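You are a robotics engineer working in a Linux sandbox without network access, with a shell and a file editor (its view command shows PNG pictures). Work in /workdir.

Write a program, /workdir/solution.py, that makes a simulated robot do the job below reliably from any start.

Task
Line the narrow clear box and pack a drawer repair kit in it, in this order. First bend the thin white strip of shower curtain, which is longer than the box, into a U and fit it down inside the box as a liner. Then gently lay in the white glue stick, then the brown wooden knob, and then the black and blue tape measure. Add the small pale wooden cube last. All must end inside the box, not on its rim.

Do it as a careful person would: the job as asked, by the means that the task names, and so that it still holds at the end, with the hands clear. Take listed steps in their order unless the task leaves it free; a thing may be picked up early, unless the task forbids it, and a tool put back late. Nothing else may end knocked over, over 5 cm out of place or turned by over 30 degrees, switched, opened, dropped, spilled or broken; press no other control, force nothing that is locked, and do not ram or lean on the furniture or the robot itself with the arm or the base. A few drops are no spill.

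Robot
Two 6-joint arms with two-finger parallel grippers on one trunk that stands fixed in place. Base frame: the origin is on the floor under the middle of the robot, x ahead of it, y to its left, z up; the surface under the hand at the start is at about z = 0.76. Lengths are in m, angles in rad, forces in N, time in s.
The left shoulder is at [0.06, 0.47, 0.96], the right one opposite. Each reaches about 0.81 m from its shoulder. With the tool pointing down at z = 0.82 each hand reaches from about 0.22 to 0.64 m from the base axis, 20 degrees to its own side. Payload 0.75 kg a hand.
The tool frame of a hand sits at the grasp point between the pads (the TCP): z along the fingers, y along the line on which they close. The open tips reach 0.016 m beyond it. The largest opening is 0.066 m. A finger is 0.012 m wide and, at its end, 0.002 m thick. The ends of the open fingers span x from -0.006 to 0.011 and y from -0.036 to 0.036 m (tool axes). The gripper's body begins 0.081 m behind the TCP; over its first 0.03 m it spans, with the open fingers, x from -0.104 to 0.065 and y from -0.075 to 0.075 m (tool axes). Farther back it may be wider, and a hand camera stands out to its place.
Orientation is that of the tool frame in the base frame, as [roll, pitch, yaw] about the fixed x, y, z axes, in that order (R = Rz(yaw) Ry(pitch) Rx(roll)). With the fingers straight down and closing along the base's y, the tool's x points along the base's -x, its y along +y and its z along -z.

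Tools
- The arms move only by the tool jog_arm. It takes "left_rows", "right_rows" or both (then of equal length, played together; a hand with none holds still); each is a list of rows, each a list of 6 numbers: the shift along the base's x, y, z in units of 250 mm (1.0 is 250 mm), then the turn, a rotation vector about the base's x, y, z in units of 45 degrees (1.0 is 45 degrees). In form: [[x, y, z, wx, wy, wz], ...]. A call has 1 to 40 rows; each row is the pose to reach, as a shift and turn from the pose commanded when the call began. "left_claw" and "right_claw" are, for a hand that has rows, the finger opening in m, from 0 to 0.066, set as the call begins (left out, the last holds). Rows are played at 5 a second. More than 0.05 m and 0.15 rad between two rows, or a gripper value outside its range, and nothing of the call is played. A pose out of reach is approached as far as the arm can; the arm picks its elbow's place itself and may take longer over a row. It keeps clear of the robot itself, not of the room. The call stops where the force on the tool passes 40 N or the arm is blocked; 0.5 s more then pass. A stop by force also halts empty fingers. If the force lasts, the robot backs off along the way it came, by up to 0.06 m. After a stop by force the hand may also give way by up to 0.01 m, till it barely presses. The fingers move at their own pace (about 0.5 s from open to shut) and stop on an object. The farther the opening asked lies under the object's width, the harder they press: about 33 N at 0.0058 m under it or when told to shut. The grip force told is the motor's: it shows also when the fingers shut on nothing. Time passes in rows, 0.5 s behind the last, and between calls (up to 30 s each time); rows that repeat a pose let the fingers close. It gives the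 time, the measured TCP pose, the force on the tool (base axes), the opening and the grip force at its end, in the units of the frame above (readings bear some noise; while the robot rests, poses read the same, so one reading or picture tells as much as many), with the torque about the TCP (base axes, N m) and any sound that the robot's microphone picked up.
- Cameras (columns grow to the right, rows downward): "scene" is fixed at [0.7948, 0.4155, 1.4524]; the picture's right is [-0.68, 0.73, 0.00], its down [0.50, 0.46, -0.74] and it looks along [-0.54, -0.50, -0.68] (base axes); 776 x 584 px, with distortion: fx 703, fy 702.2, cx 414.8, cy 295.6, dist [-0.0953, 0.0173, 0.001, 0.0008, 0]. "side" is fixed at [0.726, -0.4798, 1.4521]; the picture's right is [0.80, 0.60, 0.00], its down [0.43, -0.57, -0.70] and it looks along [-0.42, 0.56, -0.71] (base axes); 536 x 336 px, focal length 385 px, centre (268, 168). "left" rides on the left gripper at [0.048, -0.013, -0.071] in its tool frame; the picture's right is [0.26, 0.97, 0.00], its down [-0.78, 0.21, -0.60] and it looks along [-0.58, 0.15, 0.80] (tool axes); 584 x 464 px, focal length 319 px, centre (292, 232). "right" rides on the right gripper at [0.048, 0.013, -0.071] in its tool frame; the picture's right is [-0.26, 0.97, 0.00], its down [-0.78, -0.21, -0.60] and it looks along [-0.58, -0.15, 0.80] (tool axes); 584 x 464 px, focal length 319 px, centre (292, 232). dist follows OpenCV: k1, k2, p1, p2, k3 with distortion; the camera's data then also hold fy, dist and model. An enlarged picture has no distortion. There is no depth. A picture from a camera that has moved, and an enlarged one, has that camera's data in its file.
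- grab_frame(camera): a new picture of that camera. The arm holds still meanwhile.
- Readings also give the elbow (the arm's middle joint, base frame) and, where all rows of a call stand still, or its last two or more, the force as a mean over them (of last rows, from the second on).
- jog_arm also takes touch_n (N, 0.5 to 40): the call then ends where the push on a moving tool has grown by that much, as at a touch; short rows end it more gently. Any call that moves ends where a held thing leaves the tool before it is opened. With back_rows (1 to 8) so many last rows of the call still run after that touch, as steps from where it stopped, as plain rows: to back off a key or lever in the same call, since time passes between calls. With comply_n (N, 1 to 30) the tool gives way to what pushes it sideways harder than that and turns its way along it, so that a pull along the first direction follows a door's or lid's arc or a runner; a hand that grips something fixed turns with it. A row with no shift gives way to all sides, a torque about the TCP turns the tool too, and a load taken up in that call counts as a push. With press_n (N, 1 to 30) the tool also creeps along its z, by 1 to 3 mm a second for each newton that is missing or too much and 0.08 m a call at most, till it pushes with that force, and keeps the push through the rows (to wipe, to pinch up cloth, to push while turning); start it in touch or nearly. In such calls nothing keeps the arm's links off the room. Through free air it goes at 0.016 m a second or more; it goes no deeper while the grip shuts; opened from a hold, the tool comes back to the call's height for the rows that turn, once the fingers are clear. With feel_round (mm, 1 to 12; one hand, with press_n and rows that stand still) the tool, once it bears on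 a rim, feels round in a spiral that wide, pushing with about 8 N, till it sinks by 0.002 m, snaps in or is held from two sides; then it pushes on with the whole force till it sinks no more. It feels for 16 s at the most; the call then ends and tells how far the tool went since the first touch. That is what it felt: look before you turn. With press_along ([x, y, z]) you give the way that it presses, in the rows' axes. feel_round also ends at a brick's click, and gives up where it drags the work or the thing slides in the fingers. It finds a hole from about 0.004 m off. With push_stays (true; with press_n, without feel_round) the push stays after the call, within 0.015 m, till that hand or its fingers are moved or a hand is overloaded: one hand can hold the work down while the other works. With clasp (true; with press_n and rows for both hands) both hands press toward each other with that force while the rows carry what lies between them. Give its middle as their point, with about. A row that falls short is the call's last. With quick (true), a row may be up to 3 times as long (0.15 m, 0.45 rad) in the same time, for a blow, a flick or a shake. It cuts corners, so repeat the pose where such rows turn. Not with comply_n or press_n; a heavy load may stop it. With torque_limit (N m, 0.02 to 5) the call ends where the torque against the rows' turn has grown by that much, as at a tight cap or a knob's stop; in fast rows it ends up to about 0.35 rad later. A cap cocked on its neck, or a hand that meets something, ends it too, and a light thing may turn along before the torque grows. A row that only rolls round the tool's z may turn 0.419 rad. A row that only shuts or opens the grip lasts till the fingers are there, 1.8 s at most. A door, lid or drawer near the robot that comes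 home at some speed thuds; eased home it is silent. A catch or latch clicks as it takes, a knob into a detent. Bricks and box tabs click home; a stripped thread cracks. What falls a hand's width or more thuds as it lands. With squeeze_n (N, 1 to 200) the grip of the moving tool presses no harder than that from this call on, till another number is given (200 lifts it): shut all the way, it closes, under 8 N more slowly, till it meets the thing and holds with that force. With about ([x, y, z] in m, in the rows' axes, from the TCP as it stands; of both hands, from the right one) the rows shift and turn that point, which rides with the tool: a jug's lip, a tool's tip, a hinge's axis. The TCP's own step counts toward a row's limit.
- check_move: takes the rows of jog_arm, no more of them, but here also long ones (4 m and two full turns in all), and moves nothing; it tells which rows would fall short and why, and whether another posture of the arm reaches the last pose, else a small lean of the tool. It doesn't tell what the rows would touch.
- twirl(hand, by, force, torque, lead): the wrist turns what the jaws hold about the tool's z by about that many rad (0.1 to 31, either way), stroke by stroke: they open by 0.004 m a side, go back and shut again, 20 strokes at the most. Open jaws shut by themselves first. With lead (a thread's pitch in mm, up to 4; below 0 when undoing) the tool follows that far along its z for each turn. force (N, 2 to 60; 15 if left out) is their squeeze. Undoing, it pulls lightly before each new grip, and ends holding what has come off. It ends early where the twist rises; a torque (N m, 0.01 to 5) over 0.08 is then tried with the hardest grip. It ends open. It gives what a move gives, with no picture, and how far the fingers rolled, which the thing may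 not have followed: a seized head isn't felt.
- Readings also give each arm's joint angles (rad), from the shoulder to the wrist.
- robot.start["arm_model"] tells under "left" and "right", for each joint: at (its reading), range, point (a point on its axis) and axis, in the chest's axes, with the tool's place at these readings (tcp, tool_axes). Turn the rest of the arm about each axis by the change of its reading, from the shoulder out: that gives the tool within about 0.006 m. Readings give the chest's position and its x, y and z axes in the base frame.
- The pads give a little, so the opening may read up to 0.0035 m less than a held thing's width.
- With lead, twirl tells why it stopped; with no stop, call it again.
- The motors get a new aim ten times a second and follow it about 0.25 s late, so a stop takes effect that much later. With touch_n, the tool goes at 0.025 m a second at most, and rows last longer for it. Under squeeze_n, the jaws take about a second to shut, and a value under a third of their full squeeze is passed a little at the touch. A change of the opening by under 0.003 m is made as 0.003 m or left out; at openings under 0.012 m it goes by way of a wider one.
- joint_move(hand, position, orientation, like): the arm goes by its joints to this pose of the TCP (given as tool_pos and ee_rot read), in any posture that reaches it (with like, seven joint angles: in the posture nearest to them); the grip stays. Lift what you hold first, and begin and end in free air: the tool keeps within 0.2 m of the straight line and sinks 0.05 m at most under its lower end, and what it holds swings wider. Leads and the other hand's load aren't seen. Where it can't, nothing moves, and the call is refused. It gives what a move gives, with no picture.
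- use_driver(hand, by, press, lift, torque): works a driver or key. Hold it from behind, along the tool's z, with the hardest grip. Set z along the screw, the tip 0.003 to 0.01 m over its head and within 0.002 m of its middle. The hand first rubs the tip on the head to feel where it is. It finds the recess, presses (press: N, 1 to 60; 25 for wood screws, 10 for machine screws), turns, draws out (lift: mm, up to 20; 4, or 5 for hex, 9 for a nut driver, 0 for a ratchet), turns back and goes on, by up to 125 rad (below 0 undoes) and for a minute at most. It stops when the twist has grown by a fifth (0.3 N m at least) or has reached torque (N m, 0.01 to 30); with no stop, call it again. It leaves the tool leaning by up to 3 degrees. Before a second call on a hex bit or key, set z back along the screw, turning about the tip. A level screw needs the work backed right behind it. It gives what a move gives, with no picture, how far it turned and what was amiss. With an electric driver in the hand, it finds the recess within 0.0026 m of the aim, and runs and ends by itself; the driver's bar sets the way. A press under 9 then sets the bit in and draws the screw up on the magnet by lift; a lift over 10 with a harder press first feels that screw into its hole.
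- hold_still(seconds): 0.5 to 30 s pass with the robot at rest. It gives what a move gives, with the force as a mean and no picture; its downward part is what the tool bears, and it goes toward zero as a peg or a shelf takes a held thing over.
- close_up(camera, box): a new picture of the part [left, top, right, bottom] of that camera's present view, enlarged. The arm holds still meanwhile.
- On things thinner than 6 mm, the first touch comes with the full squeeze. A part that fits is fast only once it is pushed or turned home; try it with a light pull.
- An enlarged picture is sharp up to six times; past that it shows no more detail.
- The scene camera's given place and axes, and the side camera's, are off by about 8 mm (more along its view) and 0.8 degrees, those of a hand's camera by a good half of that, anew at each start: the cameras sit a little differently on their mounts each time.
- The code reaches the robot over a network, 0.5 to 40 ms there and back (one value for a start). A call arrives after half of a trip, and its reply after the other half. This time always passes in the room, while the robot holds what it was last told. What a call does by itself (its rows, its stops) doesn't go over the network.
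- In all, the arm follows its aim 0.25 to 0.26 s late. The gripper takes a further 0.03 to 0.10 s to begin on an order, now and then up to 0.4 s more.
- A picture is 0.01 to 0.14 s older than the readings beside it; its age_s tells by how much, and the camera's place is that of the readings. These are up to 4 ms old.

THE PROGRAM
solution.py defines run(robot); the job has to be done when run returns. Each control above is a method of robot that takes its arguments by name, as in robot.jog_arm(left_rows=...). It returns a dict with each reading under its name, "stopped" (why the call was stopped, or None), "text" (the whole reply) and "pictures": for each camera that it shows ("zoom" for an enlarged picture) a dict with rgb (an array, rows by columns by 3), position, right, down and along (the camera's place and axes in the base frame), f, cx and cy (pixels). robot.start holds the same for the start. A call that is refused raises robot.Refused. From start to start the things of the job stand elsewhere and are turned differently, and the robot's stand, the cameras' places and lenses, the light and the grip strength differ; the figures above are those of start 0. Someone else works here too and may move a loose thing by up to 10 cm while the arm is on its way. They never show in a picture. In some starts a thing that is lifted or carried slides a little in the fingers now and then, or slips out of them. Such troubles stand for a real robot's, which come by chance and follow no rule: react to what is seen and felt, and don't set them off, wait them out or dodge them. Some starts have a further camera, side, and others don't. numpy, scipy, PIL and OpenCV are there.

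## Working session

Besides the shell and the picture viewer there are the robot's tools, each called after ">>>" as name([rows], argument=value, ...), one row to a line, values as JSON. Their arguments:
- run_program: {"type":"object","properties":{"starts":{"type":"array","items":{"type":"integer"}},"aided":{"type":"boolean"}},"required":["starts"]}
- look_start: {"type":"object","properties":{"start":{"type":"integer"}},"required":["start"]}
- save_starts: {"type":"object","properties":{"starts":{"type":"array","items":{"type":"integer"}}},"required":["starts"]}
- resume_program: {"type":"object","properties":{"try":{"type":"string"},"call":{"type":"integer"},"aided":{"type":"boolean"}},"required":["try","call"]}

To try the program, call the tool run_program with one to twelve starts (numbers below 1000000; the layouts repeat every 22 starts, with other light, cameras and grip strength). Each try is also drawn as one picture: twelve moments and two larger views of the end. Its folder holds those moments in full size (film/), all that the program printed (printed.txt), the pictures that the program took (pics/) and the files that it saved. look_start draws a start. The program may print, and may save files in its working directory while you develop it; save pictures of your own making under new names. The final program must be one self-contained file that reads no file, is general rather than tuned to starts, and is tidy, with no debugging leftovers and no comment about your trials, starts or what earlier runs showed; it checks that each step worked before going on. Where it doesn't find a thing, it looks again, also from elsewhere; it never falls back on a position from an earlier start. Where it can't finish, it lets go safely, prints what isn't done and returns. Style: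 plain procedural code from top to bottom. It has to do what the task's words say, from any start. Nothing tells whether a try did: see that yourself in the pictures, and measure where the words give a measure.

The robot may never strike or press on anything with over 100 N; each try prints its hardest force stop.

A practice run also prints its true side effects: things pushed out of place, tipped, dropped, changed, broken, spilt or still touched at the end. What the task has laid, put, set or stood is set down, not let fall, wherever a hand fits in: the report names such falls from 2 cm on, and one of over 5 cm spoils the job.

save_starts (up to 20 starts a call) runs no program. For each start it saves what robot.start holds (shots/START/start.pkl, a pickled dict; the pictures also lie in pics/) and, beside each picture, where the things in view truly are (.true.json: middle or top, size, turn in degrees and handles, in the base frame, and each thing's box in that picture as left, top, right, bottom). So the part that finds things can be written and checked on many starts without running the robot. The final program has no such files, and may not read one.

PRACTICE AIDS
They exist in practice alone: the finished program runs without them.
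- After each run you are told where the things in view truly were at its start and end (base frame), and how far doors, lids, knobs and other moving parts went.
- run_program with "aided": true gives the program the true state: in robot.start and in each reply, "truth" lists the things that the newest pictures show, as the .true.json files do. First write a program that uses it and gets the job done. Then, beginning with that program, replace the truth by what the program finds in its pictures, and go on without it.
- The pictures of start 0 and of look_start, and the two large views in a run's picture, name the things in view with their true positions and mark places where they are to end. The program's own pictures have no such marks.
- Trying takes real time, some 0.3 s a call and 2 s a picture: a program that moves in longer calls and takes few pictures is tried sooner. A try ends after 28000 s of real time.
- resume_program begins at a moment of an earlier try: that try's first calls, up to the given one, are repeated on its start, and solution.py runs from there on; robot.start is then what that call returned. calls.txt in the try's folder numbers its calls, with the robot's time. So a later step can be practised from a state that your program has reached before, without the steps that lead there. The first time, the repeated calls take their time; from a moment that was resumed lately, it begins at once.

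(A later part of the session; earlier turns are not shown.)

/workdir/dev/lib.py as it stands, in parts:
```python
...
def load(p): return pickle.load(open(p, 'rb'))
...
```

```bash
cd /workdir && cat src/50_plan.py
```

```text
# ---------------------------------------------------------------- planning grips

GRIPS = {   # width in the fingers, room beside it when taking it, height of the grip, its depth in the fingers, like turns
    "stick": dict(width=0.010, room=0.020, height=0.0055, depth=0.003, turns=2),
    "knob": dict(width=0.021, room=0.022, height=0.026, depth=0.009, turns=24),
    "tape": dict(width=0.032, room=0.024, height=0.050, depth=0.012, turns=2),
    "cube": dict(width=0.022, room=0.022, height=0.015, depth=0.007, turns=4)}
RELEASE = 0.007     # the fingers open by this much to let go in the box
TRAVEL = 0.13       # height of the fingertips over the table on their way
BODY = [((-0.025, -0.075, -0.078), (0.025, 0.075, -0.078)), ((0.02, -0.035, -0.073), (0.058, 0.035, -0.073)),
        ((0.065, -0.035, -0.11), (0.065, 0.035, -0.083)), ((-0.098, -0.023, -0.089), (-0.02, 0.023, -0.089)),
        ((-0.118, -0.023, -0.13), (-0.118, 0.023, -0.11))]      # faces of the rail, the camera and the housing
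FACES = {name: np.unique(ConvexHull(points).equations.round(5), axis=0) for name, points in dict(
    {name: SHAPES[name] for name in GRIPS}, box=np.vstack([ring(0.162, 0.090, 0.024, RIM), ring(0.162, 0.090, 0.024, 0.0)]),
    hollow=np.vstack([ring(0.134, 0.062, 0.015, FLOOR), ring(0.160, 0.092, 0.023, 2 * RIM - FLOOR)])).items()}


def hand_points(opening):
    """Points all over the hand, in the tool frame."""
    parts = [np.mgrid[tuple(slice(a, b + 1e-6, (b - a) / np.ceil((b - a) / 0.008) if b > a else 1)
                            for a, b in zip(*face))].reshape(3, -1).T for face in BODY]
    for side in (-1, 1):
        tip, middle, root = finger(side, opening).reshape(3, 4, 3)
        parts += [np.linspace(tip, middle, 16).reshape(-1, 3), np.linspace(middle, root, 6).reshape(-1, 3)]
    return np.vstack(parts)


def clearance(points, things):
    """For each set of points, how near it comes to these things (up to 0.012 m)."""
    room = np.full(points.shape[:-1], 0.012)
    for name, thing in things.items():
        if name in FACES:
            local = (points - thing["p"]) @ thing["R"]
            near = np.all(np.abs(local) < np.abs(SHAPES[name]).max(axis=0) + 0.012, axis=-1)
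            local = np.c_[local[near], np.ones(near.sum())]
            away = (local @ FACES[name].T).max(axis=1)
            if name == "box":
                away = np.maximum(away, -(local @ FACES["hollow"].T).max(axis=1))
            room[near] = np.minimum(room[near], away)
    return room.min(axis=-1)


def tool_axes(yaw, lean=0.0):
    """Fingers down, with the camera's side toward this heading and the hand leaning that way."""
    return turn(yaw * UP) @ turn([0, lean, 0]) @ np.diag([1.0, -1.0, -1.0])


def grip_pose(name, lean, thing):
    """The tool's pose when it holds a thing that has this pose."""
    R = tool_axes(0.0, lean)
    p = GRIPS[name]["height"] * UP - R @ (TIP - GRIPS[name]["depth"] * UP)
    p[2] = max(p[2], 0.002 + 0.006 * abs(np.sin(lean)) - (R @ TIP)[2])
    return thing["p"] + thing["R"] @ p, thing["R"] @ R


def way_out(R):
    """The steepest way up that leaves a thing between the fingers untouched."""
    return unit(UP - R[:, 1] * R[2, 1])


def raised(p, R, height=TRAVEL):
    """This place of the tool, lifted till the fingertips are at least that high over the table."""
    return p + UP * max(0.0, state["table"] + height - (p + R @ TIP)[2])


def strain(hand, p, R):
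    """A cost for how far a pose stretches or twists the arm; endless out of reach."""
    if np.linalg.norm(p - 0.2 * R[:, 2] - state[hand]["point"][1]) > 0.605:
        return np.inf
    q = posture(hand, p, R)
    return np.inf if q is None else (max(0.0, 1.0 - q[2]) / 0.25) ** 2 + (q[5] / 2.2) ** 4


def best_grip(hand, name, lean, choices, opening, others):
    """Of these poses of a thing, the one at which the hand has the most room and ease; and its cost."""
    poses = [grip_pose(name, lean, choice) for choice in choices]
    shell = hand_points(opening)
    points = np.array([p + shell @ R.T for p, R in poses])
    ways = np.array([way_out(R) for _, R in poses])[:, None]
    room = np.min([clearance(points + rise * ways, others) for rise in (0.0, 0.02, 0.04)], axis=0)
    room = np.minimum(room, points[:, shell[:, 2] < -0.06, 2].min(axis=1) - state["table"] - 0.015)
    costs = np.where(room < -0.002, np.inf, (np.maximum(0.0, 0.008 - room) / 0.002) ** 2)
    costs += [choice.get("cost", 0.0) for choice in choices]
    best = dict(cost=np.inf)
    for k in np.argsort(costs):
        if costs[k] >= best["cost"]:
            break
        p, R = poses[k]
        cost = costs[k] + strain(hand, raised(p, R), R)
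        if cost < best["cost"] and strain(hand, p, R) < np.inf:
            best = dict(choices[k], cost=cost, room=room[k])
    return best


def spot(name, things, layout):
    """Where a thing is to go, in the box's frame: the stick along one wall, the knob at one end, the tape behind
    it, and the cube on the knob, as the floor is full by then."""
    end, side = layout
    if name == "stick":
        return np.array([0.0, side * 0.018, FLOOR])
    if name == "knob":
        return np.array([end * 0.039, -side * 0.004, FLOOR])
    knob = (things["knob"]["p"] - things["box"]["p"]) @ things["box"]["R"]
    if name == "tape":
        return np.array([-end * np.clip(0.058 - end * knob[0], 0.016, 0.027), -side * 0.004, FLOOR])
    return knob + 0.027 * UP


def goals(name, things, layout):
    """The poses in which a thing may be let go in the box."""
    rolls = dict(stick=np.arange(-0.5, 0.51, 0.1), knob=(-0.24, -0.12, 0.0, 0.12, 0.24)).get(name, (0.0,))
    turns = 24 if name == "cube" else GRIPS[name]["turns"]
    box, middle = things["box"], SHAPES[name][:, 2].mean() * UP
    choices = []
    for yaw, roll in itertools.product(np.arange(turns) * 2 * np.pi / turns, rolls):
        R = box["R"] @ turn(yaw * UP) @ turn([roll, 0, 0])
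        choices.append(dict(p=box["p"] + box["R"] @ spot(name, things, layout) + middle - R @ middle + 0.001 * UP, R=R,
                            cost=(roll / (0.5 if name == "stick" else 0.14)) ** 2))
    return choices


def plan_put(hand, name, lean, things, layout):
    others = {other: thing for other, thing in things.items() if other != name}
    return best_grip(hand, name, lean, goals(name, things, layout), GRIPS[name]["width"] + RELEASE, others)


def plan_take(hand, name, lean, things):
    thing, turns = things[name], GRIPS[name]["turns"]
    choices = [dict(p=thing["p"], R=thing["R"] @ turn(2 * np.pi * k / turns * UP)) for k in range(turns)]
    others = {other: thing for other, thing in things.items() if other != name}
    plans = []
    for share in (1.0, 0.5):
        opening = GRIPS[name]["width"] + share * GRIPS[name]["room"]
        take = best_grip(hand, name, lean, choices, opening, others)
        plans.append(dict(take, opening=opening, cost=take["cost"] + 6 * (1 - share)))
    return min(plans, key=lambda take: take["cost"])


def plan_move(name, things, layout):
    """The hand, its lean, and the poses at which it best takes a thing and lets it go in the box."""
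    best = dict(cost=np.inf)
    for lean, hand in itertools.product((0.15, 0.3, 0.0, 0.45, -0.15, 0.6, -0.3, 0.75, -0.45, -0.6), HANDS):
        cost = ((lean - 0.15) / 0.35) ** 2
        if cost < best["cost"]:
            take = plan_take(hand, name, lean, things)
            if cost + take["cost"] < best["cost"]:
                put = plan_put(hand, name, lean, things, layout)
                if cost + take["cost"] + put["cost"] < best["cost"]:
                    best = dict(cost=cost + take["cost"] + put["cost"], hand=hand, lean=lean, take=take, put=put)
    return best


def packing_cost(names, layout):
    """How awkward it would be to put these things in, one after another."""
    things, total = dict(state["things"]), 0.0
    for name in names:
        total += min(plan_move(name, things, layout)["cost"], 100.0)
        box = things["box"]
        things[name] = dict(p=box["p"] + box["R"] @ spot(name, things, layout), R=box["R"])
    return total
```

```bash
cd /workdir && cat src/60_job.py; cat dev/dbg.py; ls runs/018_start0 runs/018_start0/film
```

```text
# ---------------------------------------------------------------- moving about and keeping track

def other(hand):
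    return HANDS[1 - HANDS.index(hand)]


def go(hand, p, R, **options):
    stopped = move(hand, p, R, **options)
    if stopped:
        raise Trouble("the %s arm was stopped: %s" % (hand, stopped))


def travel(hand, p, R, **options):
    """Go to a pose by way of a height that clears everything on the table."""
    at, axes = tool_pose(hand)
    if raised(at, axes)[2] > at[2] + 0.01:
        go(hand, raised(at, axes), axes, step=0.02)
    go(hand, raised(p, R), R, **options)


def viewpoint(target, yaw, height, slant):
    """The upright tool's pose from which its camera looks down on a target from that side."""
    return (np.r_[target[:2], state["table"] + height] + heading(yaw) * ((height + 0.04) * np.tan(slant) - 0.048),
            tool_axes(yaw))


def stand_by(hand, work):
    """Put the free hand out of the other's way, where it has the box in view."""
    box = state["things"]["box"]["p"]
    y = SIDE[hand] * (max(SIDE[hand] * work[1], SIDE[hand] * box[1], -0.03) + 0.27)
    p = np.array([np.clip(box[0] - 0.03, 0.34, 0.42), y, state["table"] + 0.27])
    if np.linalg.norm(tool_pose(hand)[0] - p) > 0.03:
        travel(hand, p, tool_axes(np.arctan2(*(p - box)[1::-1])), claw=OPEN)


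def look(hand):
    """A picture for finding things in, with the other hand marked as in the way."""
    view = prepare(take_picture(hand))
    p, R = tool_pose(other(hand))
    body = np.vstack([np.reshape(BODY, (-1, 3)), np.reshape(BODY, (-1, 3)) * [-1, -1, 1] * [0.3, 1, 1], disc(0.05, -0.26)])
    for part in (finger(-1, gap(other(hand))), finger(1, gap(other(hand))), body):
        hide(view, p + part @ R.T)
    return view


def without(views, things):
    """The same pictures with these things marked as in the way."""
    views = [dict(view, free=view["free"].copy()) for view in views]
    for view, (name, thing) in itertools.product(views, things.items()):
        hide(view, thing["p"] + SHAPES[name] @ thing["R"].T)
    return views


def carried(thing, old, new):
    """A thing's pose after what it rides on has gone from one pose to another."""
    R = new["R"] @ old["R"].T
    return dict(thing, p=new["p"] + R @ (thing["p"] - old["p"]), R=R @ thing["R"])


def note(name, found):
    """Keep a thing's pose; what lies in the box moves with it."""
    things = state["things"]
    if name == "box" and name in things:
        if found["R"][:, 0] @ things[name]["R"][:, 0] < 0:
            found = dict(found, R=found["R"] @ turn(np.pi * UP))
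        for packed in state["packed"]:
            things[packed] = carried(things[packed], things[name], found)
    things[name] = dict(p=found["p"], R=found["R"])


def still_there(name, views):
    """Whether the pictures show a thing about where it was; its pose is brought up to date."""
    thing = state["things"][name]
    if name == "box":
        views = without(views, {each: state["things"][each] for each in GRIPS if each in state["things"]})
    found = fit(name, views, thing["p"], thing["R"])
    if shows(name, found):
        note(name, found)
    return shows(name, found)


def search(name, hands):
    """Look for a thing from one side after another, first round where it last was, then all over the table."""
    last = state["things"].get(name, dict(p=np.array([0.4, 0.0, 0.0])))["p"]
    targets = [last] + [np.array([0.38, y, 0.0]) for y in sorted((-0.35, -0.12, 0.12, 0.35), key=lambda y: abs(y - last[1]))]
    views = []
    for target in targets:
        hand = min(hands, key=lambda each: -SIDE[each] * target[1])
        if other(hand) in hands:
            travel(other(hand), *survey_pose(other(hand), *SURVEY[-1]))
        for yaw in SIDE[hand] * np.array([1.6, 2.6, 0.6]):
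            p, R = viewpoint(target, yaw, 0.24, 0.6)
            if p[0] > 0.22 and strain(hand, p, R) < np.inf and np.linalg.norm(p - tool_pose(other(hand))[0]) > 0.22:
                travel(hand, p, R, claw=OPEN)
                views.append(look(hand))
                found = len(views) > 1 and (find(name, views, last[:2] - 0.13, last[:2] + 0.13) or find(name, views))
                if found:
                    return note(name, found)
    raise Trouble("the %s is not to be seen" % name)


def find_box_again(hand):
    """Draw the loaded hand back and let the free one look for the box."""
    at, axes = tool_pose(hand)
    go(hand, raised(at, axes, 0.27 if state["held"] == "strip" else TRAVEL), axes, step=0.015)
    at = tool_pose(hand)[0]
    go(hand, np.array([0.36, at[1] + SIDE[hand] * 0.17, at[2]]), axes)
    search("box", [other(hand)])
    stand_by(other(hand), state["things"]["box"]["p"])


# ---------------------------------------------------------------- the liner

PINCH = 0.03    # opening from which the strip is gathered up
DRAPE = [   # the fingertips' way along the box, their height over the table, and how far the hand tilts back
    (0.09, 0.26, 1.05), (0.09, 0.21, 1.05), (0.05, 0.17, 0.87), (0.02, 0.13, 0.61), (-0.01, 0.09, 0.44),
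    (-0.04, 0.068, 0.26), (-0.058, 0.049, 0.09)]


def at_tips(tips, R):
    return tips - R @ TIP, R


def pinch_pose(end, flip, lean):
    """The tool's pose for gathering up one end of the strip, with the fingertips on the table."""
    strip = state["things"]["strip"]
    along = end * strip["R"][:, 0]
    R = tool_axes(np.arctan2(along[1], along[0]) + flip * np.pi / 2, lean)
    return at_tips(strip["p"] - along * (0.098 - PINCH / 2) + 0.005 * abs(np.sin(lean)) * UP, R)


def drape_poses(hand, flip, lean):
    """The poses that hang the strip's free end past the box's far rim and draw it back down into a U; and their cost."""
    box = state["things"]["box"]
    away = -SIDE[hand] * np.sign(box["R"][1, 0]) * box["R"][:, 0]
    R = tool_axes(np.arctan2(away[1], away[0]) + flip * np.pi / 2, lean)
    poses, total = [], 0.0
    for along, height, tilt in DRAPE:
        options = [(at_tips(box["p"] + along * away + height * UP, turn(np.cross(away, UP) * (tilt + more)) @ R), more)
                   for more in (0.0, 0.15, 0.3, 0.45)]
        costs = [strain(hand, *pose) + (more / 0.2) ** 2 for pose, more in options]
        poses.append(options[np.argmin(costs)][0])
        total += min(costs) / 3
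        if total == np.inf:
            break
    return poses, total


def hang_pose(hand, end, flip, lean):
    p, R = pinch_pose(end, flip, lean)
    return p + 0.26 * UP + 0.08 * end * state["things"]["strip"]["R"][:, 0], R


def plan_liner():
    """The hand, the strip's end, the side of the hand's camera and the lean with which the lining goes best."""
    best, plan, shell = np.inf, None, hand_points(PINCH)
    for hand, end, flip, lean in itertools.product(HANDS, (1, -1), (1, -1), (0.35, 0.2, 0.5, 0.65, -0.2, -0.35)):
        p, R = pinch_pose(end, flip, lean)
        room = clearance(p + shell @ R.T, state["things"])
        cost = ((lean - 0.35) / 0.2) ** 2 + (max(0.0, 0.008 - room) / 0.002) ** 2 + strain(hand, p, R)
        if cost < best and room > 0:
            cost += strain(hand, *hang_pose(hand, end, flip, lean)) / 3 + drape_poses(hand, flip, lean)[1]
            if cost < best:
                best, plan = cost, (hand, end, flip, lean)
    if plan is None:
        raise Trouble("no arm reaches both the strip and the box")
    return plan


def pinch_strip(hand, end, flip, lean):
    """Gather up the strip's end and lift it till it hangs. False if it was not where it had been seen."""
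    stand_by(other(hand), state["things"]["strip"]["p"])
    travel(hand, *pinch_pose(end, flip, lean), claw=PINCH)
    for rise in (0.09, 0.03):
        p, R = pinch_pose(end, flip, lean)
        go(hand, p + rise * UP, R, within=0.003)
        if not still_there("strip", [look(hand), look(other(hand))]):
            return False
    p, R = pinch_pose(end, flip, lean)
    go(hand, p + 0.015 * UP, R, within=0.0015, step=0.015)
    go(hand, p - 0.005 * UP, R, step=0.005, pressing=True)
    grip(hand, 0.0, rows=6)
    if gap(hand) < 0.0004:
        grip(hand, PINCH)
        return False
    state["held"] = "strip"
    top = hang_pose(hand, end, flip, lean)[0]
    go(hand, p + 0.25 * (top - p), R, step=0.015)
    go(hand, top, R, step=0.02)
    return True


def drape(hand, flip, lean):
    """Lower the hanging strip into the box. False if the box was not where it had been seen."""
    for k in range(len(DRAPE)):
        poses, cost = drape_poses(hand, flip, lean)
        if cost == np.inf:
            raise Trouble("the box is out of the %s arm's reach" % hand)
        go(hand, *poses[k], step=0.02 if k == 0 else 0.009, within=0.003 if k in (0, 4, 6) else None)
        if k in (0, 4, 5) and not still_there("box", [look(other(hand))]):
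            return False
    return True


def line_box():
    for _ in range(4):
        hand, end, flip, lean = plan_liner()
        if pinch_strip(hand, end, flip, lean):
            break
        travel(hand, *tool_pose(hand))
        search("strip", HANDS)
    else:
        raise Trouble("the strip could not be taken")
    stand_by(other(hand), state["things"]["box"]["p"])
    for _ in range(3):
        if drape(hand, flip, lean):
            break
        find_box_again(hand)
    else:
        raise Trouble("the box does not stay in its place")
    grip(hand, 0.012, rows=4)
    state["held"] = None
    del state["things"]["strip"]
    at, axes = tool_pose(hand)
    go(hand, at + 0.04 * UP, axes, step=0.008)
    inspect(hand)


# ---------------------------------------------------------------- packing

def inspect(hand):
    """Two pictures of the box, one of them from above by this hand; the box's pose is brought up to date."""
    box = state["things"]["box"]
    along = SIDE[hand] * np.sign(box["R"][1, 0]) * box["R"][:, 0]
    poses = [viewpoint(box["p"], np.arctan2(along[1], along[0]), 0.17, slant) for slant in (0.4, 0.55, 0.7, 0.85)]
    travel(hand, *next((pose for pose in poses if strain(hand, *pose) < 3), poses[-1]), claw=OPEN)
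    views = [look(hand), look(other(hand))]
    if not still_there("box", views):
        search("box", HANDS)
    return views


def take(name, plan):
    """Grip a thing and lift it. False if it was not where it had been seen."""
    hand, lean, things = plan["hand"], plan["lean"], state["things"]
    stand_by(other(hand), things[name]["p"])
    note(name, plan["take"])
    p, R = grip_pose(name, lean, things[name])
    travel(hand, p, R, claw=plan["take"]["opening"])
    rise = SHAPES[name][:, 2].max() - GRIPS[name]["height"] + GRIPS[name]["depth"] + 0.015
    for _ in range(2):
        if not still_there(name, [look(hand)]):
            return False
        p, R = grip_pose(name, lean, things[name])
        go(hand, p + rise * UP, R, within=0.0015, step=0.02)
    go(hand, p, R, within=0.0015, step=0.008)
    grip(hand, 0.0, rows=5)
    if abs(gap(hand) - GRIPS[name]["width"]) > 0.005:
        grip(hand, plan["take"]["opening"])
        return False
    state["held"] = name
    go(hand, raised(p, R), R, step=0.02)
    return True


def put(name, hand, lean):
    """Lower the held thing into the box and let it go. False if the box was not where it had been seen."""
    things = state["things"]
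    goal, box = plan_put(hand, name, lean, things, state["layout"]), things["box"]
    if goal["cost"] == np.inf:
        raise Trouble("the %s's place is out of the %s arm's reach" % (name, hand))
    p, R = grip_pose(name, lean, goal)
    travel(hand, p + 0.07 * way_out(R), R)
    for rise in (0.068, 0.068, 0.014):
        things[name] = carried(goal, box, things["box"])
        p, R = grip_pose(name, lean, things[name])
        things[name]["p"] = things[name]["p"] + rise * way_out(R)
        go(hand, p + rise * way_out(R), R, within=0.0012, step=0.012)
        if not still_there("box", [look(other(hand)), look(hand)]):
            return False
    go(hand, p, R, within=0.002, step=0.006)
    things[name]["p"] = things[name]["p"] - rise * way_out(R)
    things[name]["R"] = box["R"]
    grip(hand, gap(hand) + RELEASE, rows=4)
    state["held"] = None
    state["packed"].append(name)
    go(hand, p + 0.07 * way_out(R), R, step=0.012)
    return True


def pack(name):
    for _ in range(4):
        plan = plan_move(name, state["things"], state["layout"])
        if plan["cost"] == np.inf:
            raise Trouble("no arm can bring the %s into the box" % name)
        hand = plan["hand"]
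        if take(name, plan):
            break
        travel(hand, *tool_pose(hand))
        search(name, HANDS)
    else:
        raise Trouble("the %s could not be taken" % name)
    stand_by(other(hand), state["things"]["box"]["p"])
    for _ in range(3):
        if put(name, hand, plan["lean"]):
            break
        find_box_again(hand)
    else:
        raise Trouble("the box does not stay in its place")
    views = inspect(hand)
    if name != "stick":
        thing = state["things"][name]
        found = fit(name, views, thing["p"], thing["R"])
        if shows(name, found):
            note(name, found)


def run(robot):
    state.update(robot=robot, reply=robot.start, things={}, packed=[], held=None)
    for hand in HANDS:
        state[hand] = make_arm(robot.start, hand)
    views = survey()
    if not calibrate(views):
        raise Trouble("the arms could not be calibrated")
    views = [prepare(view) for view in views]
    for name in SHAPES:
        found = find(name, views)
        if found:
            note(name, found)
    for name in SHAPES:
        if name not in state["things"]:
            search(name, HANDS)
    line_box()
    state["layout"] = min(itertools.product((1, -1), repeat=2), key=lambda layout: packing_cost(GRIPS, layout))
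    for name in GRIPS:
        pack(name)
    for hand in HANDS:
        stand_by(hand, state["things"]["box"]["p"])


import pickle, time, os, traceback
np.set_printoptions(suppress=True, linewidth=200, precision=4)
LOG = open("log.txt", "w")
TRUE = dict(box="ring box", strip="shower curtain scrap", stick="glue stick", knob="old wooden knob", tape="tape measure", cube="wooden block")
def log(*a):
    print(*a, file=LOG); LOG.flush()
def dump(name, o):
    pickle.dump(o, open(name, "wb"))
def snap():
    return {k: v for k, v in state.items() if k not in ("robot", "reply")}
class Spy:
    def __init__(s, r): s.r, s.n, s.start, s.truth = r, 0, r.start, None
    def __getattr__(s, k):
        if k == "Refused": return s.r.Refused
        def f(**a):
            s.n += 1; r = getattr(s.r, k)(**a)
            if "truth" in r and k == "grab_frame": s.truth = {t["name"]: t for t in r["truth"] if "centre" in t}
            if r.get("stopped"): log("STOP call", s.n, r["stopped"], "|", " ".join(l for l in r["text"].split("\n") if not l.startswith(("left_", "right_", "chest", "time_s"))))
            elif "sound" in r["text"] or "microphone" in r["text"] or "heard" in r["text"]: log("SOUND call", s.n, " ".join(l for l in r["text"].split("\n") if not l.startswith(("left_", "right_", "chest", "time_s"))))
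            return r
        return f
def wrap(name, show):
    g = globals()[name]
    def f(*a, **k):
        r = g(*a, **k); show(r, *a, **k); return r
    globals()[name] = f
def yaw_of(R): return np.degrees(np.arctan2(R[1, 0], R[0, 0]))
def _move(s, hand, p, R, *a, **k):
    if "table" not in state: return
    at, ax = tool_pose(hand)
    log("  move", hand[0], (p + R @ TIP - state["table"] * UP).round(3), "err", ((at - p) * 1e3).round(1), "%.1f" % np.degrees(np.linalg.norm(turn_of(ax @ R.T))), "F", np.round(state["reply"][hand + "_contact_force"]), "gap", gap(hand), "#%d" % state["robot"].n, s or "")
wrap("move", _move)
wrap("grip", lambda r, hand, o, **k: log("  grip", hand[0], "%.4f" % o, "gap", gap(hand), "#%d" % state["robot"].n))
COUNT = [0]
def _look(v, hand):
    COUNT[0] += 1; v["id"] = COUNT[0]; T = state["robot"].truth
    dump("v%03d.pkl" % COUNT[0], dict({k: x for k, x in v.items() if k not in ("colour", "free")}, free=np.packbits(v["free"] > 0), truth=T, things={k: dict(x) for k, x in state["things"].items()}, held=state["held"], tools={h: tool_pose(h) + (gap(h),) for h in HANDS}, call=state["robot"].n))
    o = ""
    if T:
        for n in ("box", state["held"]):
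            t = T.get(TRUE.get(n))
            if t and n != "strip": o += " %s %s y%s t%s" % (n, t["centre"], t["yaw"], t["tilt"])
    log("  look", COUNT[0], hand[0], o)
wrap("look", _look)
_fit = fit
def fit(name, views, p, R, *a, **k):
    f = _fit(name, views, p, R, *a, **k)
    if not QUIET[0]: log("  fit", name, [v.get("id") for v in views][:6], f["p"].round(4), "y%.1f" % yaw_of(f["R"]), "moved", ((f["p"] - p) * 1e3).round(1), "clear %.2f seen %.2f" % (f["clear"], f["seen"]))
    return f
QUIET = [False]
_find = find
def find(name, views, *a):
    QUIET[0] = True; f = _find(name, views, *a); QUIET[0] = False
    log("find", name, len(views), f and (f["p"].round(4), round(yaw_of(f["R"]), 1), round(f["clear"], 2), round(f["seen"], 1)))
    return f
def announce(name, before=lambda *a: ""):
    g = globals()[name]
    def f(*a, **k):
        log(name.upper(), before(*a), "#%d" % state["robot"].n)
        r = g(*a, **k)
        if isinstance(r, (bool, np.bool_, tuple, str)): log(name.upper(), "->", r)
        return r
    globals()[name] = f
for _n in ("plan_liner", "pinch_strip", "drape", "find_box_again", "inspect"): announce(_n)
announce("search", lambda n, *a: n); announce("put", lambda *a: a[:3])
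announce("take", lambda n, p: (n, p["hand"], p["lean"], "cost %.1f room %.4f %.4f" % (p["cost"], p["take"]["room"], p["put"]["room"]), state["layout"]))
def _pack(n):
    dump("state_%s.pkl" % n, snap()); return n
announce("pack", _pack); announce("line_box", lambda: _pack("strip"))
def _cal(ok, views): dump("survey.pkl", (None, views)); dump("state.pkl", snap())
wrap("calibrate", _cal)
_run = run
def run(robot):
    try: _run(Spy(robot))
    except Exception: log(traceback.format_exc()); print(traceback.format_exc()[-300:])
    log("END", state["reply"]["time_s"])
runs/018_start0:
calls.txt
film
film.png
log.txt
pics
printed.txt
solution.py
state.pkl
state_knob.pkl
state_stick.pkl
state_strip.pkl
state_tape.pkl
survey.pkl
v001.pkl
v002.pkl
v003.pkl
v004.pkl
v005.pkl
v006.pkl
v007.pkl
v008.pkl
v009.pkl
v010.pkl
v011.pkl
v012.pkl
v013.pkl
v014.pkl
v015.pkl
v016.pkl
v017.pkl
v018.pkl
v019.pkl
v020.pkl
v021.pkl
v022.pkl
v023.pkl
v024.pkl
v025.pkl
v026.pkl
v027.pkl
v028.pkl
v029.pkl
v030.pkl
v031.pkl

runs/018_start0/film:
00_0s.png
01_17s.png
02_34s.png
03_45s.png
04_62s.png
05_96s.png
06_119s.png
07_143s.png
08_171s.png
09_191s.png
10_225s.png
11_261s.png
```

View /workdir/runs/018_start0/film.png

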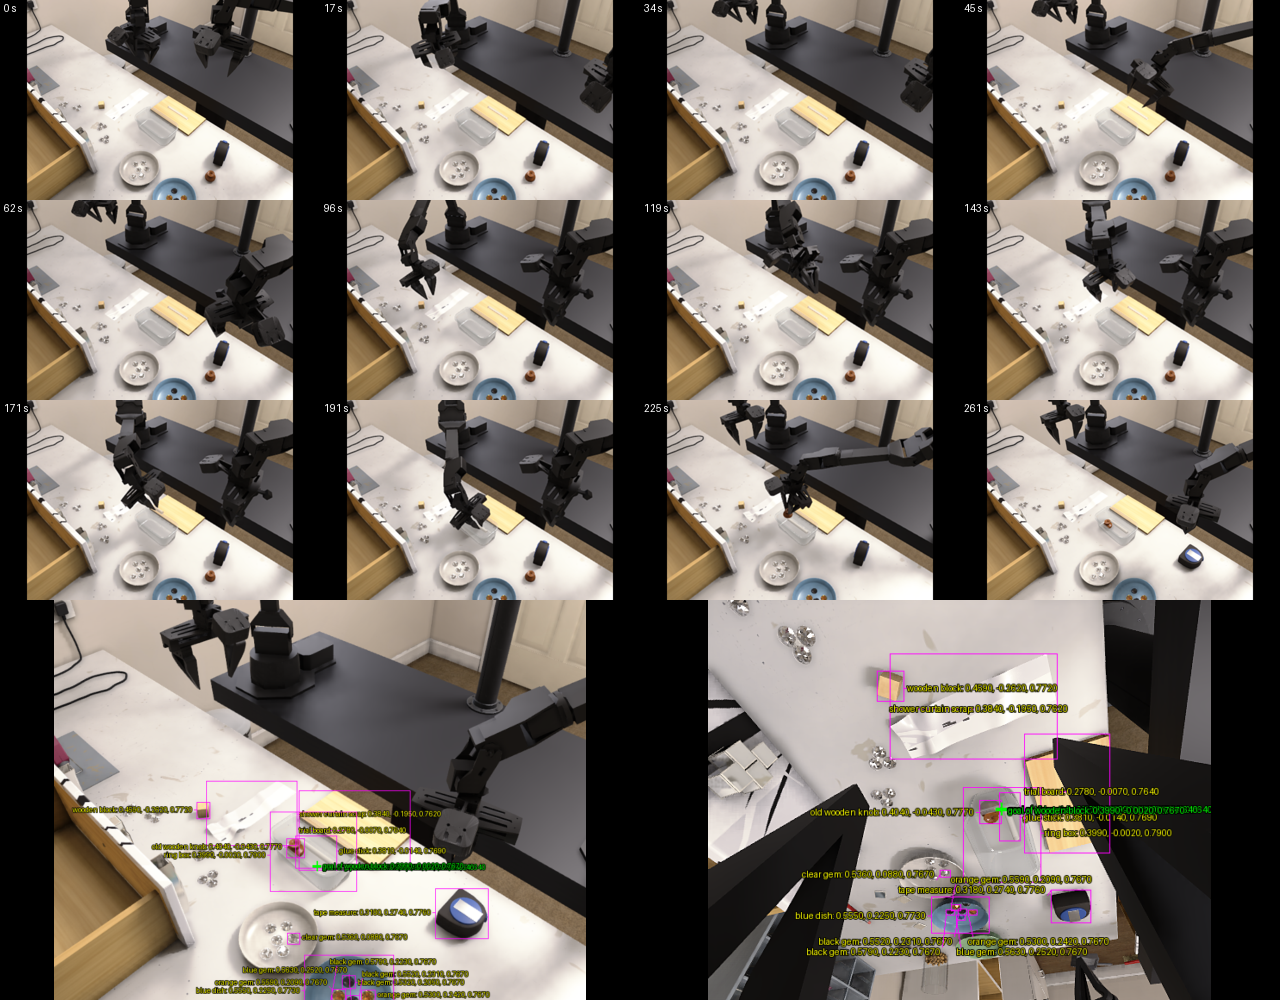

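```bash
cd /workdir && sed -n 1,75p runs/018_start0/log.txt | cut -c1-190; cat dev/lib.py dev/mont.py; ls runs/018_start0/pics | head -80 | tr '\n' ' '
```

```text
find box 24 (array([ 0.4002, -0.004 ,  0.7602]), np.float64(89.3), np.float64(0.97), np.float64(9.4))
find strip 24 (array([ 0.368 , -0.2036,  0.7602]), np.float64(3.6), np.float64(0.83), np.float64(8.8))
find stick 24 (array([ 0.2798, -0.0028,  0.7602]), np.float64(89.4), np.float64(0.8), np.float64(7.0))
find knob 24 (array([0.4224, 0.254 , 0.7602]), np.float64(0.0), np.float64(0.87), np.float64(11.0))
find tape 24 (array([0.3358, 0.2357, 0.7602]), np.float64(16.9), np.float64(0.69), np.float64(6.6))
find cube 24 (array([ 0.4567, -0.2667,  0.7602]), np.float64(140.1), np.float64(0.86), np.float64(10.8))
LINE_BOX strip #73
PLAN_LINER  #73
PLAN_LINER -> ('right', -1, 1, 0.35)
PINCH_STRIP  #73
  move l [0.37  0.269 0.254] err [-1.2 -0.3 -5.2] 1.2 F [-12.   9.  -5.] gap 0.0661 #74 
  move r [ 0.451 -0.198  0.13 ] err [-6.1 -2.5 -8.5] 1.2 F [-14.  -6.   1.] gap 0.0301 #75 
  move r [ 0.451 -0.198  0.092] err [0.3 0.9 1.7] 0.5 F [4. 2. 6.] gap 0.0301 #76 
  look 1 r  box [0.4, 0.0, 0.79] y-90.0 t0
  look 2 l  box [0.4, 0.0, 0.79] y-90.0 t0
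  fit strip [1, 2] [ 0.368  -0.2036  0.7602] y4.0 moved [0. 0. 0.] clear 0.85 seen 1.40
  move r [ 0.451 -0.198  0.032] err [ 0.5 -0.6  0.6] 0.1 F [4. 2. 6.] gap 0.0301 #81 
  look 3 r  box [0.4, 0.0, 0.79] y-90.0 t0
  look 4 l  box [0.4, 0.0, 0.79] y-90.0 t0
  fit strip [3, 4] [ 0.3678 -0.2036  0.7602] y3.9 moved [-0.2  0.   0. ] clear 0.85 seen 1.38
  move r [ 0.451 -0.198  0.017] err [-0.4 -0.6  0.5] 0.2 F [4. 2. 5.] gap 0.0301 #86 
  move r [ 0.451 -0.198 -0.003] err [1.6 0.8 5.2] 0.7 F [ 1. -1. 12.] gap 0.0301 #87 
  grip r 0.0000 gap 0.0014 #88
  move r [ 0.431 -0.199  0.067] err [4.7 0.7 0.7] 0.8 F [13.  6. -7.] gap 0.001 #89 
  move r [ 0.371 -0.203  0.262] err [1.  1.1 2.4] 0.4 F [-0. -1. -9.] gap 0.001 #90 
PINCH_STRIP -> True
DRAPE  #90
  move r [0.401 0.086 0.26 ] err [-0.9 -1.  -0.3] 0.2 F [6. 5. 1.] gap 0.001 #93 
  look 5 l  box [0.4, 0.0, 0.79] y-90.0 t0
  fit box [5] [ 0.3993 -0.0031  0.7602] y88.8 moved [-0.9  0.9  0. ] clear 0.90 seen 1.00
  move r [0.401 0.087 0.21 ] err [-0.3 -0.1 -0.8] 0.2 F [ 2. -0.  4.] gap 0.001 #96 
  move r [0.4   0.047 0.17 ] err [-0.8  0.8  6.8] 0.7 F [11. 13. -7.] gap 0.001 #97 
  move r [0.4   0.017 0.13 ] err [-1.7 -2.5 -5.6] 0.7 F [ -8. -14.   1.] gap 0.001 #98 
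  move r [ 0.399 -0.013  0.09 ] err [-1.  -0.2 -2. ] 0.5 F [-4. -3.  3.] gap 0.001 #100 
  look 6 l  box [0.4, 0.0, 0.79] y-90.0 t0
  fit box [6] [ 0.4004 -0.0035  0.7602] y89.4 moved [ 1.1 -0.4  0. ] clear 0.90 seen 0.89
  move r [ 0.4   -0.044  0.068] err [ 0.2 -0.8  1.7] 0.6 F [-10. -14.   1.] gap 0.001 #103 
  look 7 l  box [0.4, 0.0, 0.79] y-90.0 t0
  fit box [7] [ 0.3995 -0.0026  0.7602] y88.5 moved [-0.9  0.9  0. ] clear 0.90 seen 0.90
  move r [ 0.398 -0.061  0.049] err [-0.6  0.3  0.6] 0.4 F [ -9. -15.   2.] gap 0.001 #106 
DRAPE -> True
  grip r 0.0120 gap 0.0119 #107
  move r [ 0.397 -0.06   0.09 ] err [1.  2.3 2.3] 0.3 F [ -1.  -1. -10.] gap 0.0119 #108 
INSPECT  #108
  move r [ 0.398 -0.057  0.13 ] err [ 0.2  0.4 -0.4] 0.2 F [-1. -1. -8.] gap 0.0119 #109 
  move r [ 0.398 -0.047  0.154] err [ 0.1  0.2 -3. ] 2.9 F [-18. -22.  -6.] gap 0.0658 #110 
  look 8 r  box [0.4, 0.0, 0.79] y-90.0 t0
  look 9 l  box [0.4, 0.0, 0.79] y-90.0 t0
  fit box [8, 9] [ 0.4004 -0.0031  0.7602] y89.3 moved [ 0.9 -0.5  0. ] clear 0.92 seen 2.00
PACK stick #114
TAKE ('stick', 'right', 0.3, 'cost 16.4 room 0.0120 0.0001', (-1, 1)) #114
  move r [ 0.28  -0.002  0.13 ] err [1.7 0.9 6.8] 0.6 F [10. 18. -0.] gap 0.0297 #115 
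  look 10 r  box [0.4, 0.0, 0.79] y-90.0 t0
  fit stick [10] [0.2808 0.0033 0.7602] y-90.1 moved [1.  6.1 0. ] clear 0.85 seen 0.61
  move r [0.281 0.004 0.027] err [-0.8  1.  -0.7] 0.3 F [ 5. 11.  1.] gap 0.0297 #121 
  look 11 r  box [0.4, 0.0, 0.79] y-90.0 t0
  fit stick [11] [0.282  0.0105 0.7602] y-90.5 moved [1.2 7.2 0. ] clear 0.88 seen 0.94
  move r [0.282 0.011 0.027] err [-0.6  0.2 -1. ] 0.2 F [ -7. -11.   3.] gap 0.0297 #125 
  move r [0.282 0.011 0.004] err [1.5 2.3 5.3] 0.8 F [ 0. -3. 20.] gap 0.0297 #130 
  grip r 0.0000 gap 0.0095 #131
  move r [0.282 0.011 0.13 ] err [ -4.1  -9.9 -23.5] 3.4 F [-0. -1. -8.] gap 0.0095 #132 
TAKE -> True
PUT ('stick', 'right', 0.3) #132
  move r [0.278 0.001 0.13 ] err [ 0.4  0.7 -1. ] 0.1 F [-2. -1. -9.] gap 0.0095 #133 
  move r [ 0.403 -0.002  0.13 ] err [-1.5  0.2 -5.3] 0.7 F [-21. -21.  -3.] gap 0.0095 #134 
  move r [ 0.402 -0.002  0.074] err [-0.4 -0.4 -1.1] 0.2 F [16. 18.  1.] gap 0.0095 #139 
  look 12 l  box [0.4, 0.0, 0.79] y-90.0 t0 stick [0.4, -0.015, 0.835] y116.0 t94
  look 13 r  box [0.4, 0.0, 0.79] y-90.0 t0 stick [0.4, -0.015, 0.835] y116.0 t94
  fit box [12, 13] [ 0.4004 -0.0031  0.7602] y89.8 moved [0. 0. 0.] clear 0.91 seen 0.80
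  move r [ 0.402 -0.002  0.074] err [ 0.4  0.8 -0.6] 0.2 F [16. 16.  1.] gap 0.0095 #146 
  look 14 l  box [0.4, 0.0, 0.79] y-90.0 t0 stick [0.401, -0.014, 0.835] y117.0 t94
  look 15 r  box [0.4, 0.0, 0.79] y-90.0 t0 stick [0.401, -0.014, 0.835] y117.0 t94
  fit box [14, 15] [ 0.4006 -0.0031  0.7602] y89.8 moved [0.2 0.  0. ] clear 0.91 seen 0.80
  move r [ 0.386 -0.002  0.023] err [-0.9 -0.9  0.7] 0.3 F [-11. -12.   3.] gap 0.0095 #155 
  look 16 l  box [0.399, -0.002, 0.79] y-91.0 t0 stick [0.385, -0.015, 0.786] y119.0 t94
import glob, pickle, time, sys
for _f in sorted(glob.glob('/workdir/src/[0-9]*.py')): exec(compile(open(_f).read(), _f, 'exec'))
np.set_printoptions(suppress=True, linewidth=200, precision=4)
from mont import mont
def load(p): return pickle.load(open(p, 'rb'))
def rectify(v, origin, ex, ey, w, h, res=0.0002, grid=0.01):
    a = np.arange(-w, w, res); b = np.arange(-h, h, res)
    P = np.array(origin) + a[None, :, None] * np.array(ex) + b[:, None, None] * np.array(ey)
    uv = project(v, P).astype(np.float32)
    im = cv2.remap(v['rgb'], uv[..., 0], uv[..., 1], cv2.INTER_CUBIC)[..., ::-1].copy()
    if grid:
        for x in np.arange(-0.2, 0.2, grid):
            for y in np.arange(-0.2, 0.2, grid):
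                if abs(x) < w and abs(y) < h:
                    cv2.circle(im, (int(round((x + w) / res)), int(round((y + h) / res))), 3 if abs(x) < 1e-6 or abs(y) < 1e-6 else 1, (0, 0, 255), -1)
    return im
import sys,cv2,numpy as np
def mont(files,out,cols,w=None,crop=None,labels=True):
    ims=[]
    for f in files:
        im=cv2.imread(f) if isinstance(f,str) else f
        if crop: im=im[crop[1]:crop[3],crop[0]:crop[2]]
        if w: im=cv2.resize(im,(w,int(im.shape[0]*w/im.shape[1])),interpolation=cv2.INTER_AREA if w<im.shape[1] else cv2.INTER_CUBIC)
        im=im.copy()
        if labels and isinstance(f,str): cv2.putText(im,f[-32:],(3,12),0,0.4,(0,0,255),1)
        ims.append(im)
    H=max(i.shape[0] for i in ims);W=max(i.shape[1] for i in ims)
    R=(len(ims)+cols-1)//cols
    o=np.zeros((R*H,cols*W,3),np.uint8)
    for k,i in enumerate(ims): o[k//cols*H:k//cols*H+i.shape[0],k%cols*W:k%cols*W+i.shape[1]]=i
    cv2.imwrite(out,o)
if __name__=='__main__':
    mont(sys.argv[4:],sys.argv[1],int(sys.argv[2]),int(sys.argv[3]) or None)
000_left.json 000_left.png 000_right.json 000_right.png 000_scene.json 000_scene.png 000_side.json 000_side.png 004_right.json 004_right.png 008_right.json 008_right.png 011_right.json 011_right.png 015_right.json 015_right.png 018_right.json 018_right.png 022_right.json 022_right.png 025_right.json 025_right.png 029_right.json 029_right.png 032_right.json 032_right.png 036_right.json 036_right.png 039_right.json 039_right.png 043_right.json 043_right.png 046_left.json 046_left.png 050_left.json 050_left.png 053_left.json 053_left.png 057_left.json 057_left.png 060_left.json 060_left.png 064_left.json 064_left.png 067_left.json 067_left.png 071_left.json 071_left.png 074_left.json 074_left.png 078_left.json 078_left.png 081_left.json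 081_left.png 085_left.json 085_left.png 092_right.json 092_right.png 094_left.json 094_left.png 097_right.json 097_right.png 099_left.json 099_left.png 112_left.json 112_left.png 120_left.json 120_left.png 123_left.json 123_left.png 132_right.json 132_right.png 134_left.json 134_left.png 138_right.json 138_right.png 144_right.json 144_right.png 164_left.json 164_left.png 
```

```bash
cd /workdir && python3 dev/mont.py /tmp/m.png 3 500 runs/018_start0/pics/097_right.png runs/018_start0/pics/099_left.png runs/018_start0/pics/112_left.png runs/018_start0/film/05_96s.png runs/018_start0/film/06_119s.png runs/018_start0/pics/132_right.png; sed -n 84,94p runs/018_start0/calls.txt | cut -c1-200; cat dev/e12.py | head -80
```

```text
84 100.7 s hold_still
85 100.8 s grab_frame
86 101.6 s jog_arm
87 103.1 s jog_arm
88 109.7 s jog_arm
89 111.2 s jog_arm
90 114.0 s jog_arm
91 119.3 s jog_arm
92 120.1 s jog_arm
93 120.8 s jog_arm
94 121.8 s hold_still
def run(robot):
    resume(robot, "/workdir/runs/007_start0/state.pkl")
    h = "right"; T = state["table"]
    a = heading(np.radians(4.3) - 0.0095); c = G([0.37, -0.2, 0]); c[2] = T
    spot = c - a * (0.104 - MARGIN - WIDTH / 2)
    R = axes(None, np.cross(UP, a), LEAN)
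    low = 0.005 * np.sin(LEAN)
    tipmove(h, spot + 0.08 * UP, R, claw=WIDTH)
    tipmove(h, spot + 0.015 * UP, R, within=0.002)
    tipmove(h, spot + (low - 0.005) * UP, R, step=0.005, pressing=True)
    grip(h, 0.0, 6); log("gap", gap(h))
    hshot("pinch", h)
    tipmove(h, spot + 0.06 * UP + 0.02 * a, R, step=0.015)
    tipmove(h, spot + 0.27 * UP + 0.1 * a, R, step=0.02)
    shot("hang", box=(130, 80, 350, 300)); hshot("hang", h)
    B = G([0.4, 0, 0]); B[2] = T; u = heading(np.pi / 2 - 0.0095); n = np.cross(u, UP)
    R0 = axes(None, -n, LEAN)
    def at(y, z, tilt, **k):
        return tipmove(h, B + y * u + z * UP, turn(n * np.radians(tilt)) @ R0, **k)
    at(0.09, 0.27, 60, step=0.02); shot("over")
    at(0.09, 0.21, 60, step=0.01); 
    for y, z, t in ((0.05, 0.17, 50), (0.02, 0.13, 35), (-0.01, 0.09, 25), (-0.04, 0.06, 15), (-0.052, 0.04, 5)):
        at(y, z, t, step=0.008); shot("y%d" % (y * 1000), "scene", (290, 200, 530, 450))
    grip(h, 0.012, 4); shot2("open")
    at(-0.05, 0.12, 5, step=0.008); park(h); shot("up", box=(230, 140, 330, 230)); shot2("up")
WIDTH, MARGIN, LEAN = 0.03, 0.006, 0.35
```

View /tmp/m.png

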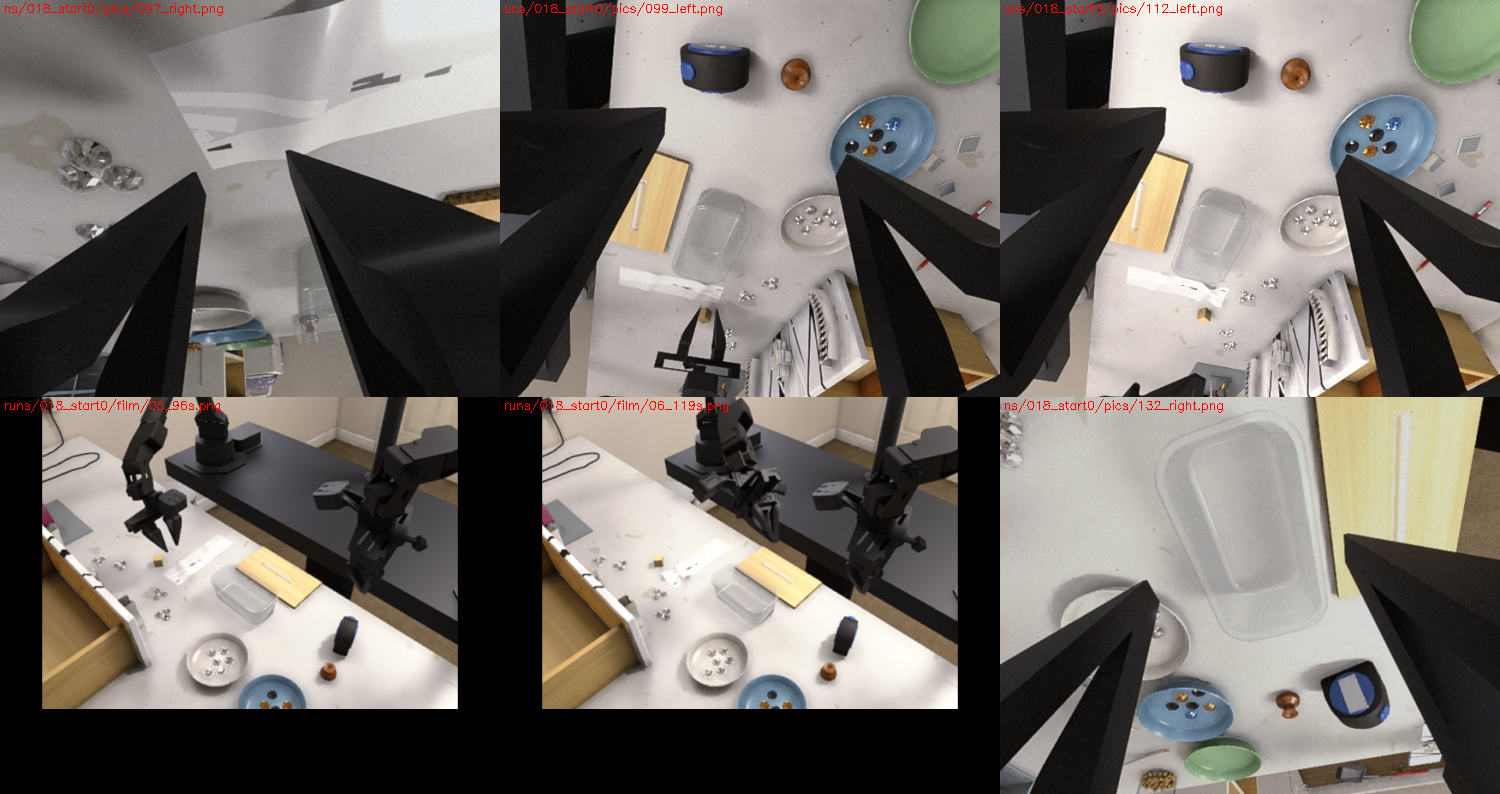

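```bash
cd /workdir && ls dev; cat dev/mk.sh; python3 -c "
import pickle
for k in (3,5):
    v=pickle.load(open('runs/018_start0/v%03d.pkl'%k,'rb')); print(v['truth'].get('shower curtain scrap'))
import json
print([t for t in json.load(open('shots/0/pics/000_scene.true.json')) if 'curtain' in str(t)])
" ; cat runs/018_start0/printed.txt | head -20; ls shots/0 shots/0/pics
```

```text
ba0.py
ba1.py
base.py
data.py
dbg.py
e1.py
e10.py
e11.py
e12.py
e13.py
e14.py
e2.py
e3.py
e4.py
e5.py
e6.py
e7.py
e8.py
e9.py
fm.py
fm2.py
fm3.py
fric.py
fric2.py
kin.py
lay.py
lib.py
mk.sh
mont.py
ov.py
pnp.py
pnp2.py
t1.py
t2.py
t3.py
t4.py
t5.py
t6.py
t7.py
#!/bin/bash
cd /workdir; cat src/[0-9]*.py dev/dbg.py "$@" > solution.py; python3 -m py_compile solution.py
{'name': 'shower curtain scrap', 'centre': [0.37, -0.2, 0.761], 'corners': [[0.476, -0.222, 0.76], [0.472, -0.162, 0.76], [0.264, -0.178, 0.76], [0.268, -0.238, 0.76]], 'top_z': 0.764, 'own_corners': [[0.264, -0.178, 0.76], [0.268, -0.238, 0.76], [0.476, -0.222, 0.76], [0.472, -0.162, 0.76]], 'lies_open': 1.0}
{'name': 'shower curtain scrap', 'centre': [0.384, -0.195, 0.762], 'corners': [[0.484, -0.219, 0.772], [0.483, -0.161, 0.76], [0.28, -0.169, 0.76], [0.282, -0.229, 0.76]], 'top_z': 0.772, 'own_corners': [[0.28, -0.169, 0.76], [0.282, -0.229, 0.76], [0.484, -0.219, 0.772], [0.483, -0.161, 0.76]], 'lies_open': 1.0}
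[]
0.02)
    ~~^^^^^^^^^^^^^^^^^^^^^^^^^^^^^^^^^^
  File "solution.py", line 710, in go
    raise Trouble("the %s arm was stopped: %s" % (hand, stopped))
<run_path>.Trouble: the left arm was stopped: stopped in row 5 (left hand): the held thing left the tool; the commanded pose is now the measured one

shots/0:
pics
start.pkl

shots/0/pics:
000_left.json
000_left.png
000_left.true.json
000_right.json
000_right.png
000_right.true.json
000_scene.json
000_scene.png
000_scene.true.json
000_side.json
000_side.png
000_side.true.json
```

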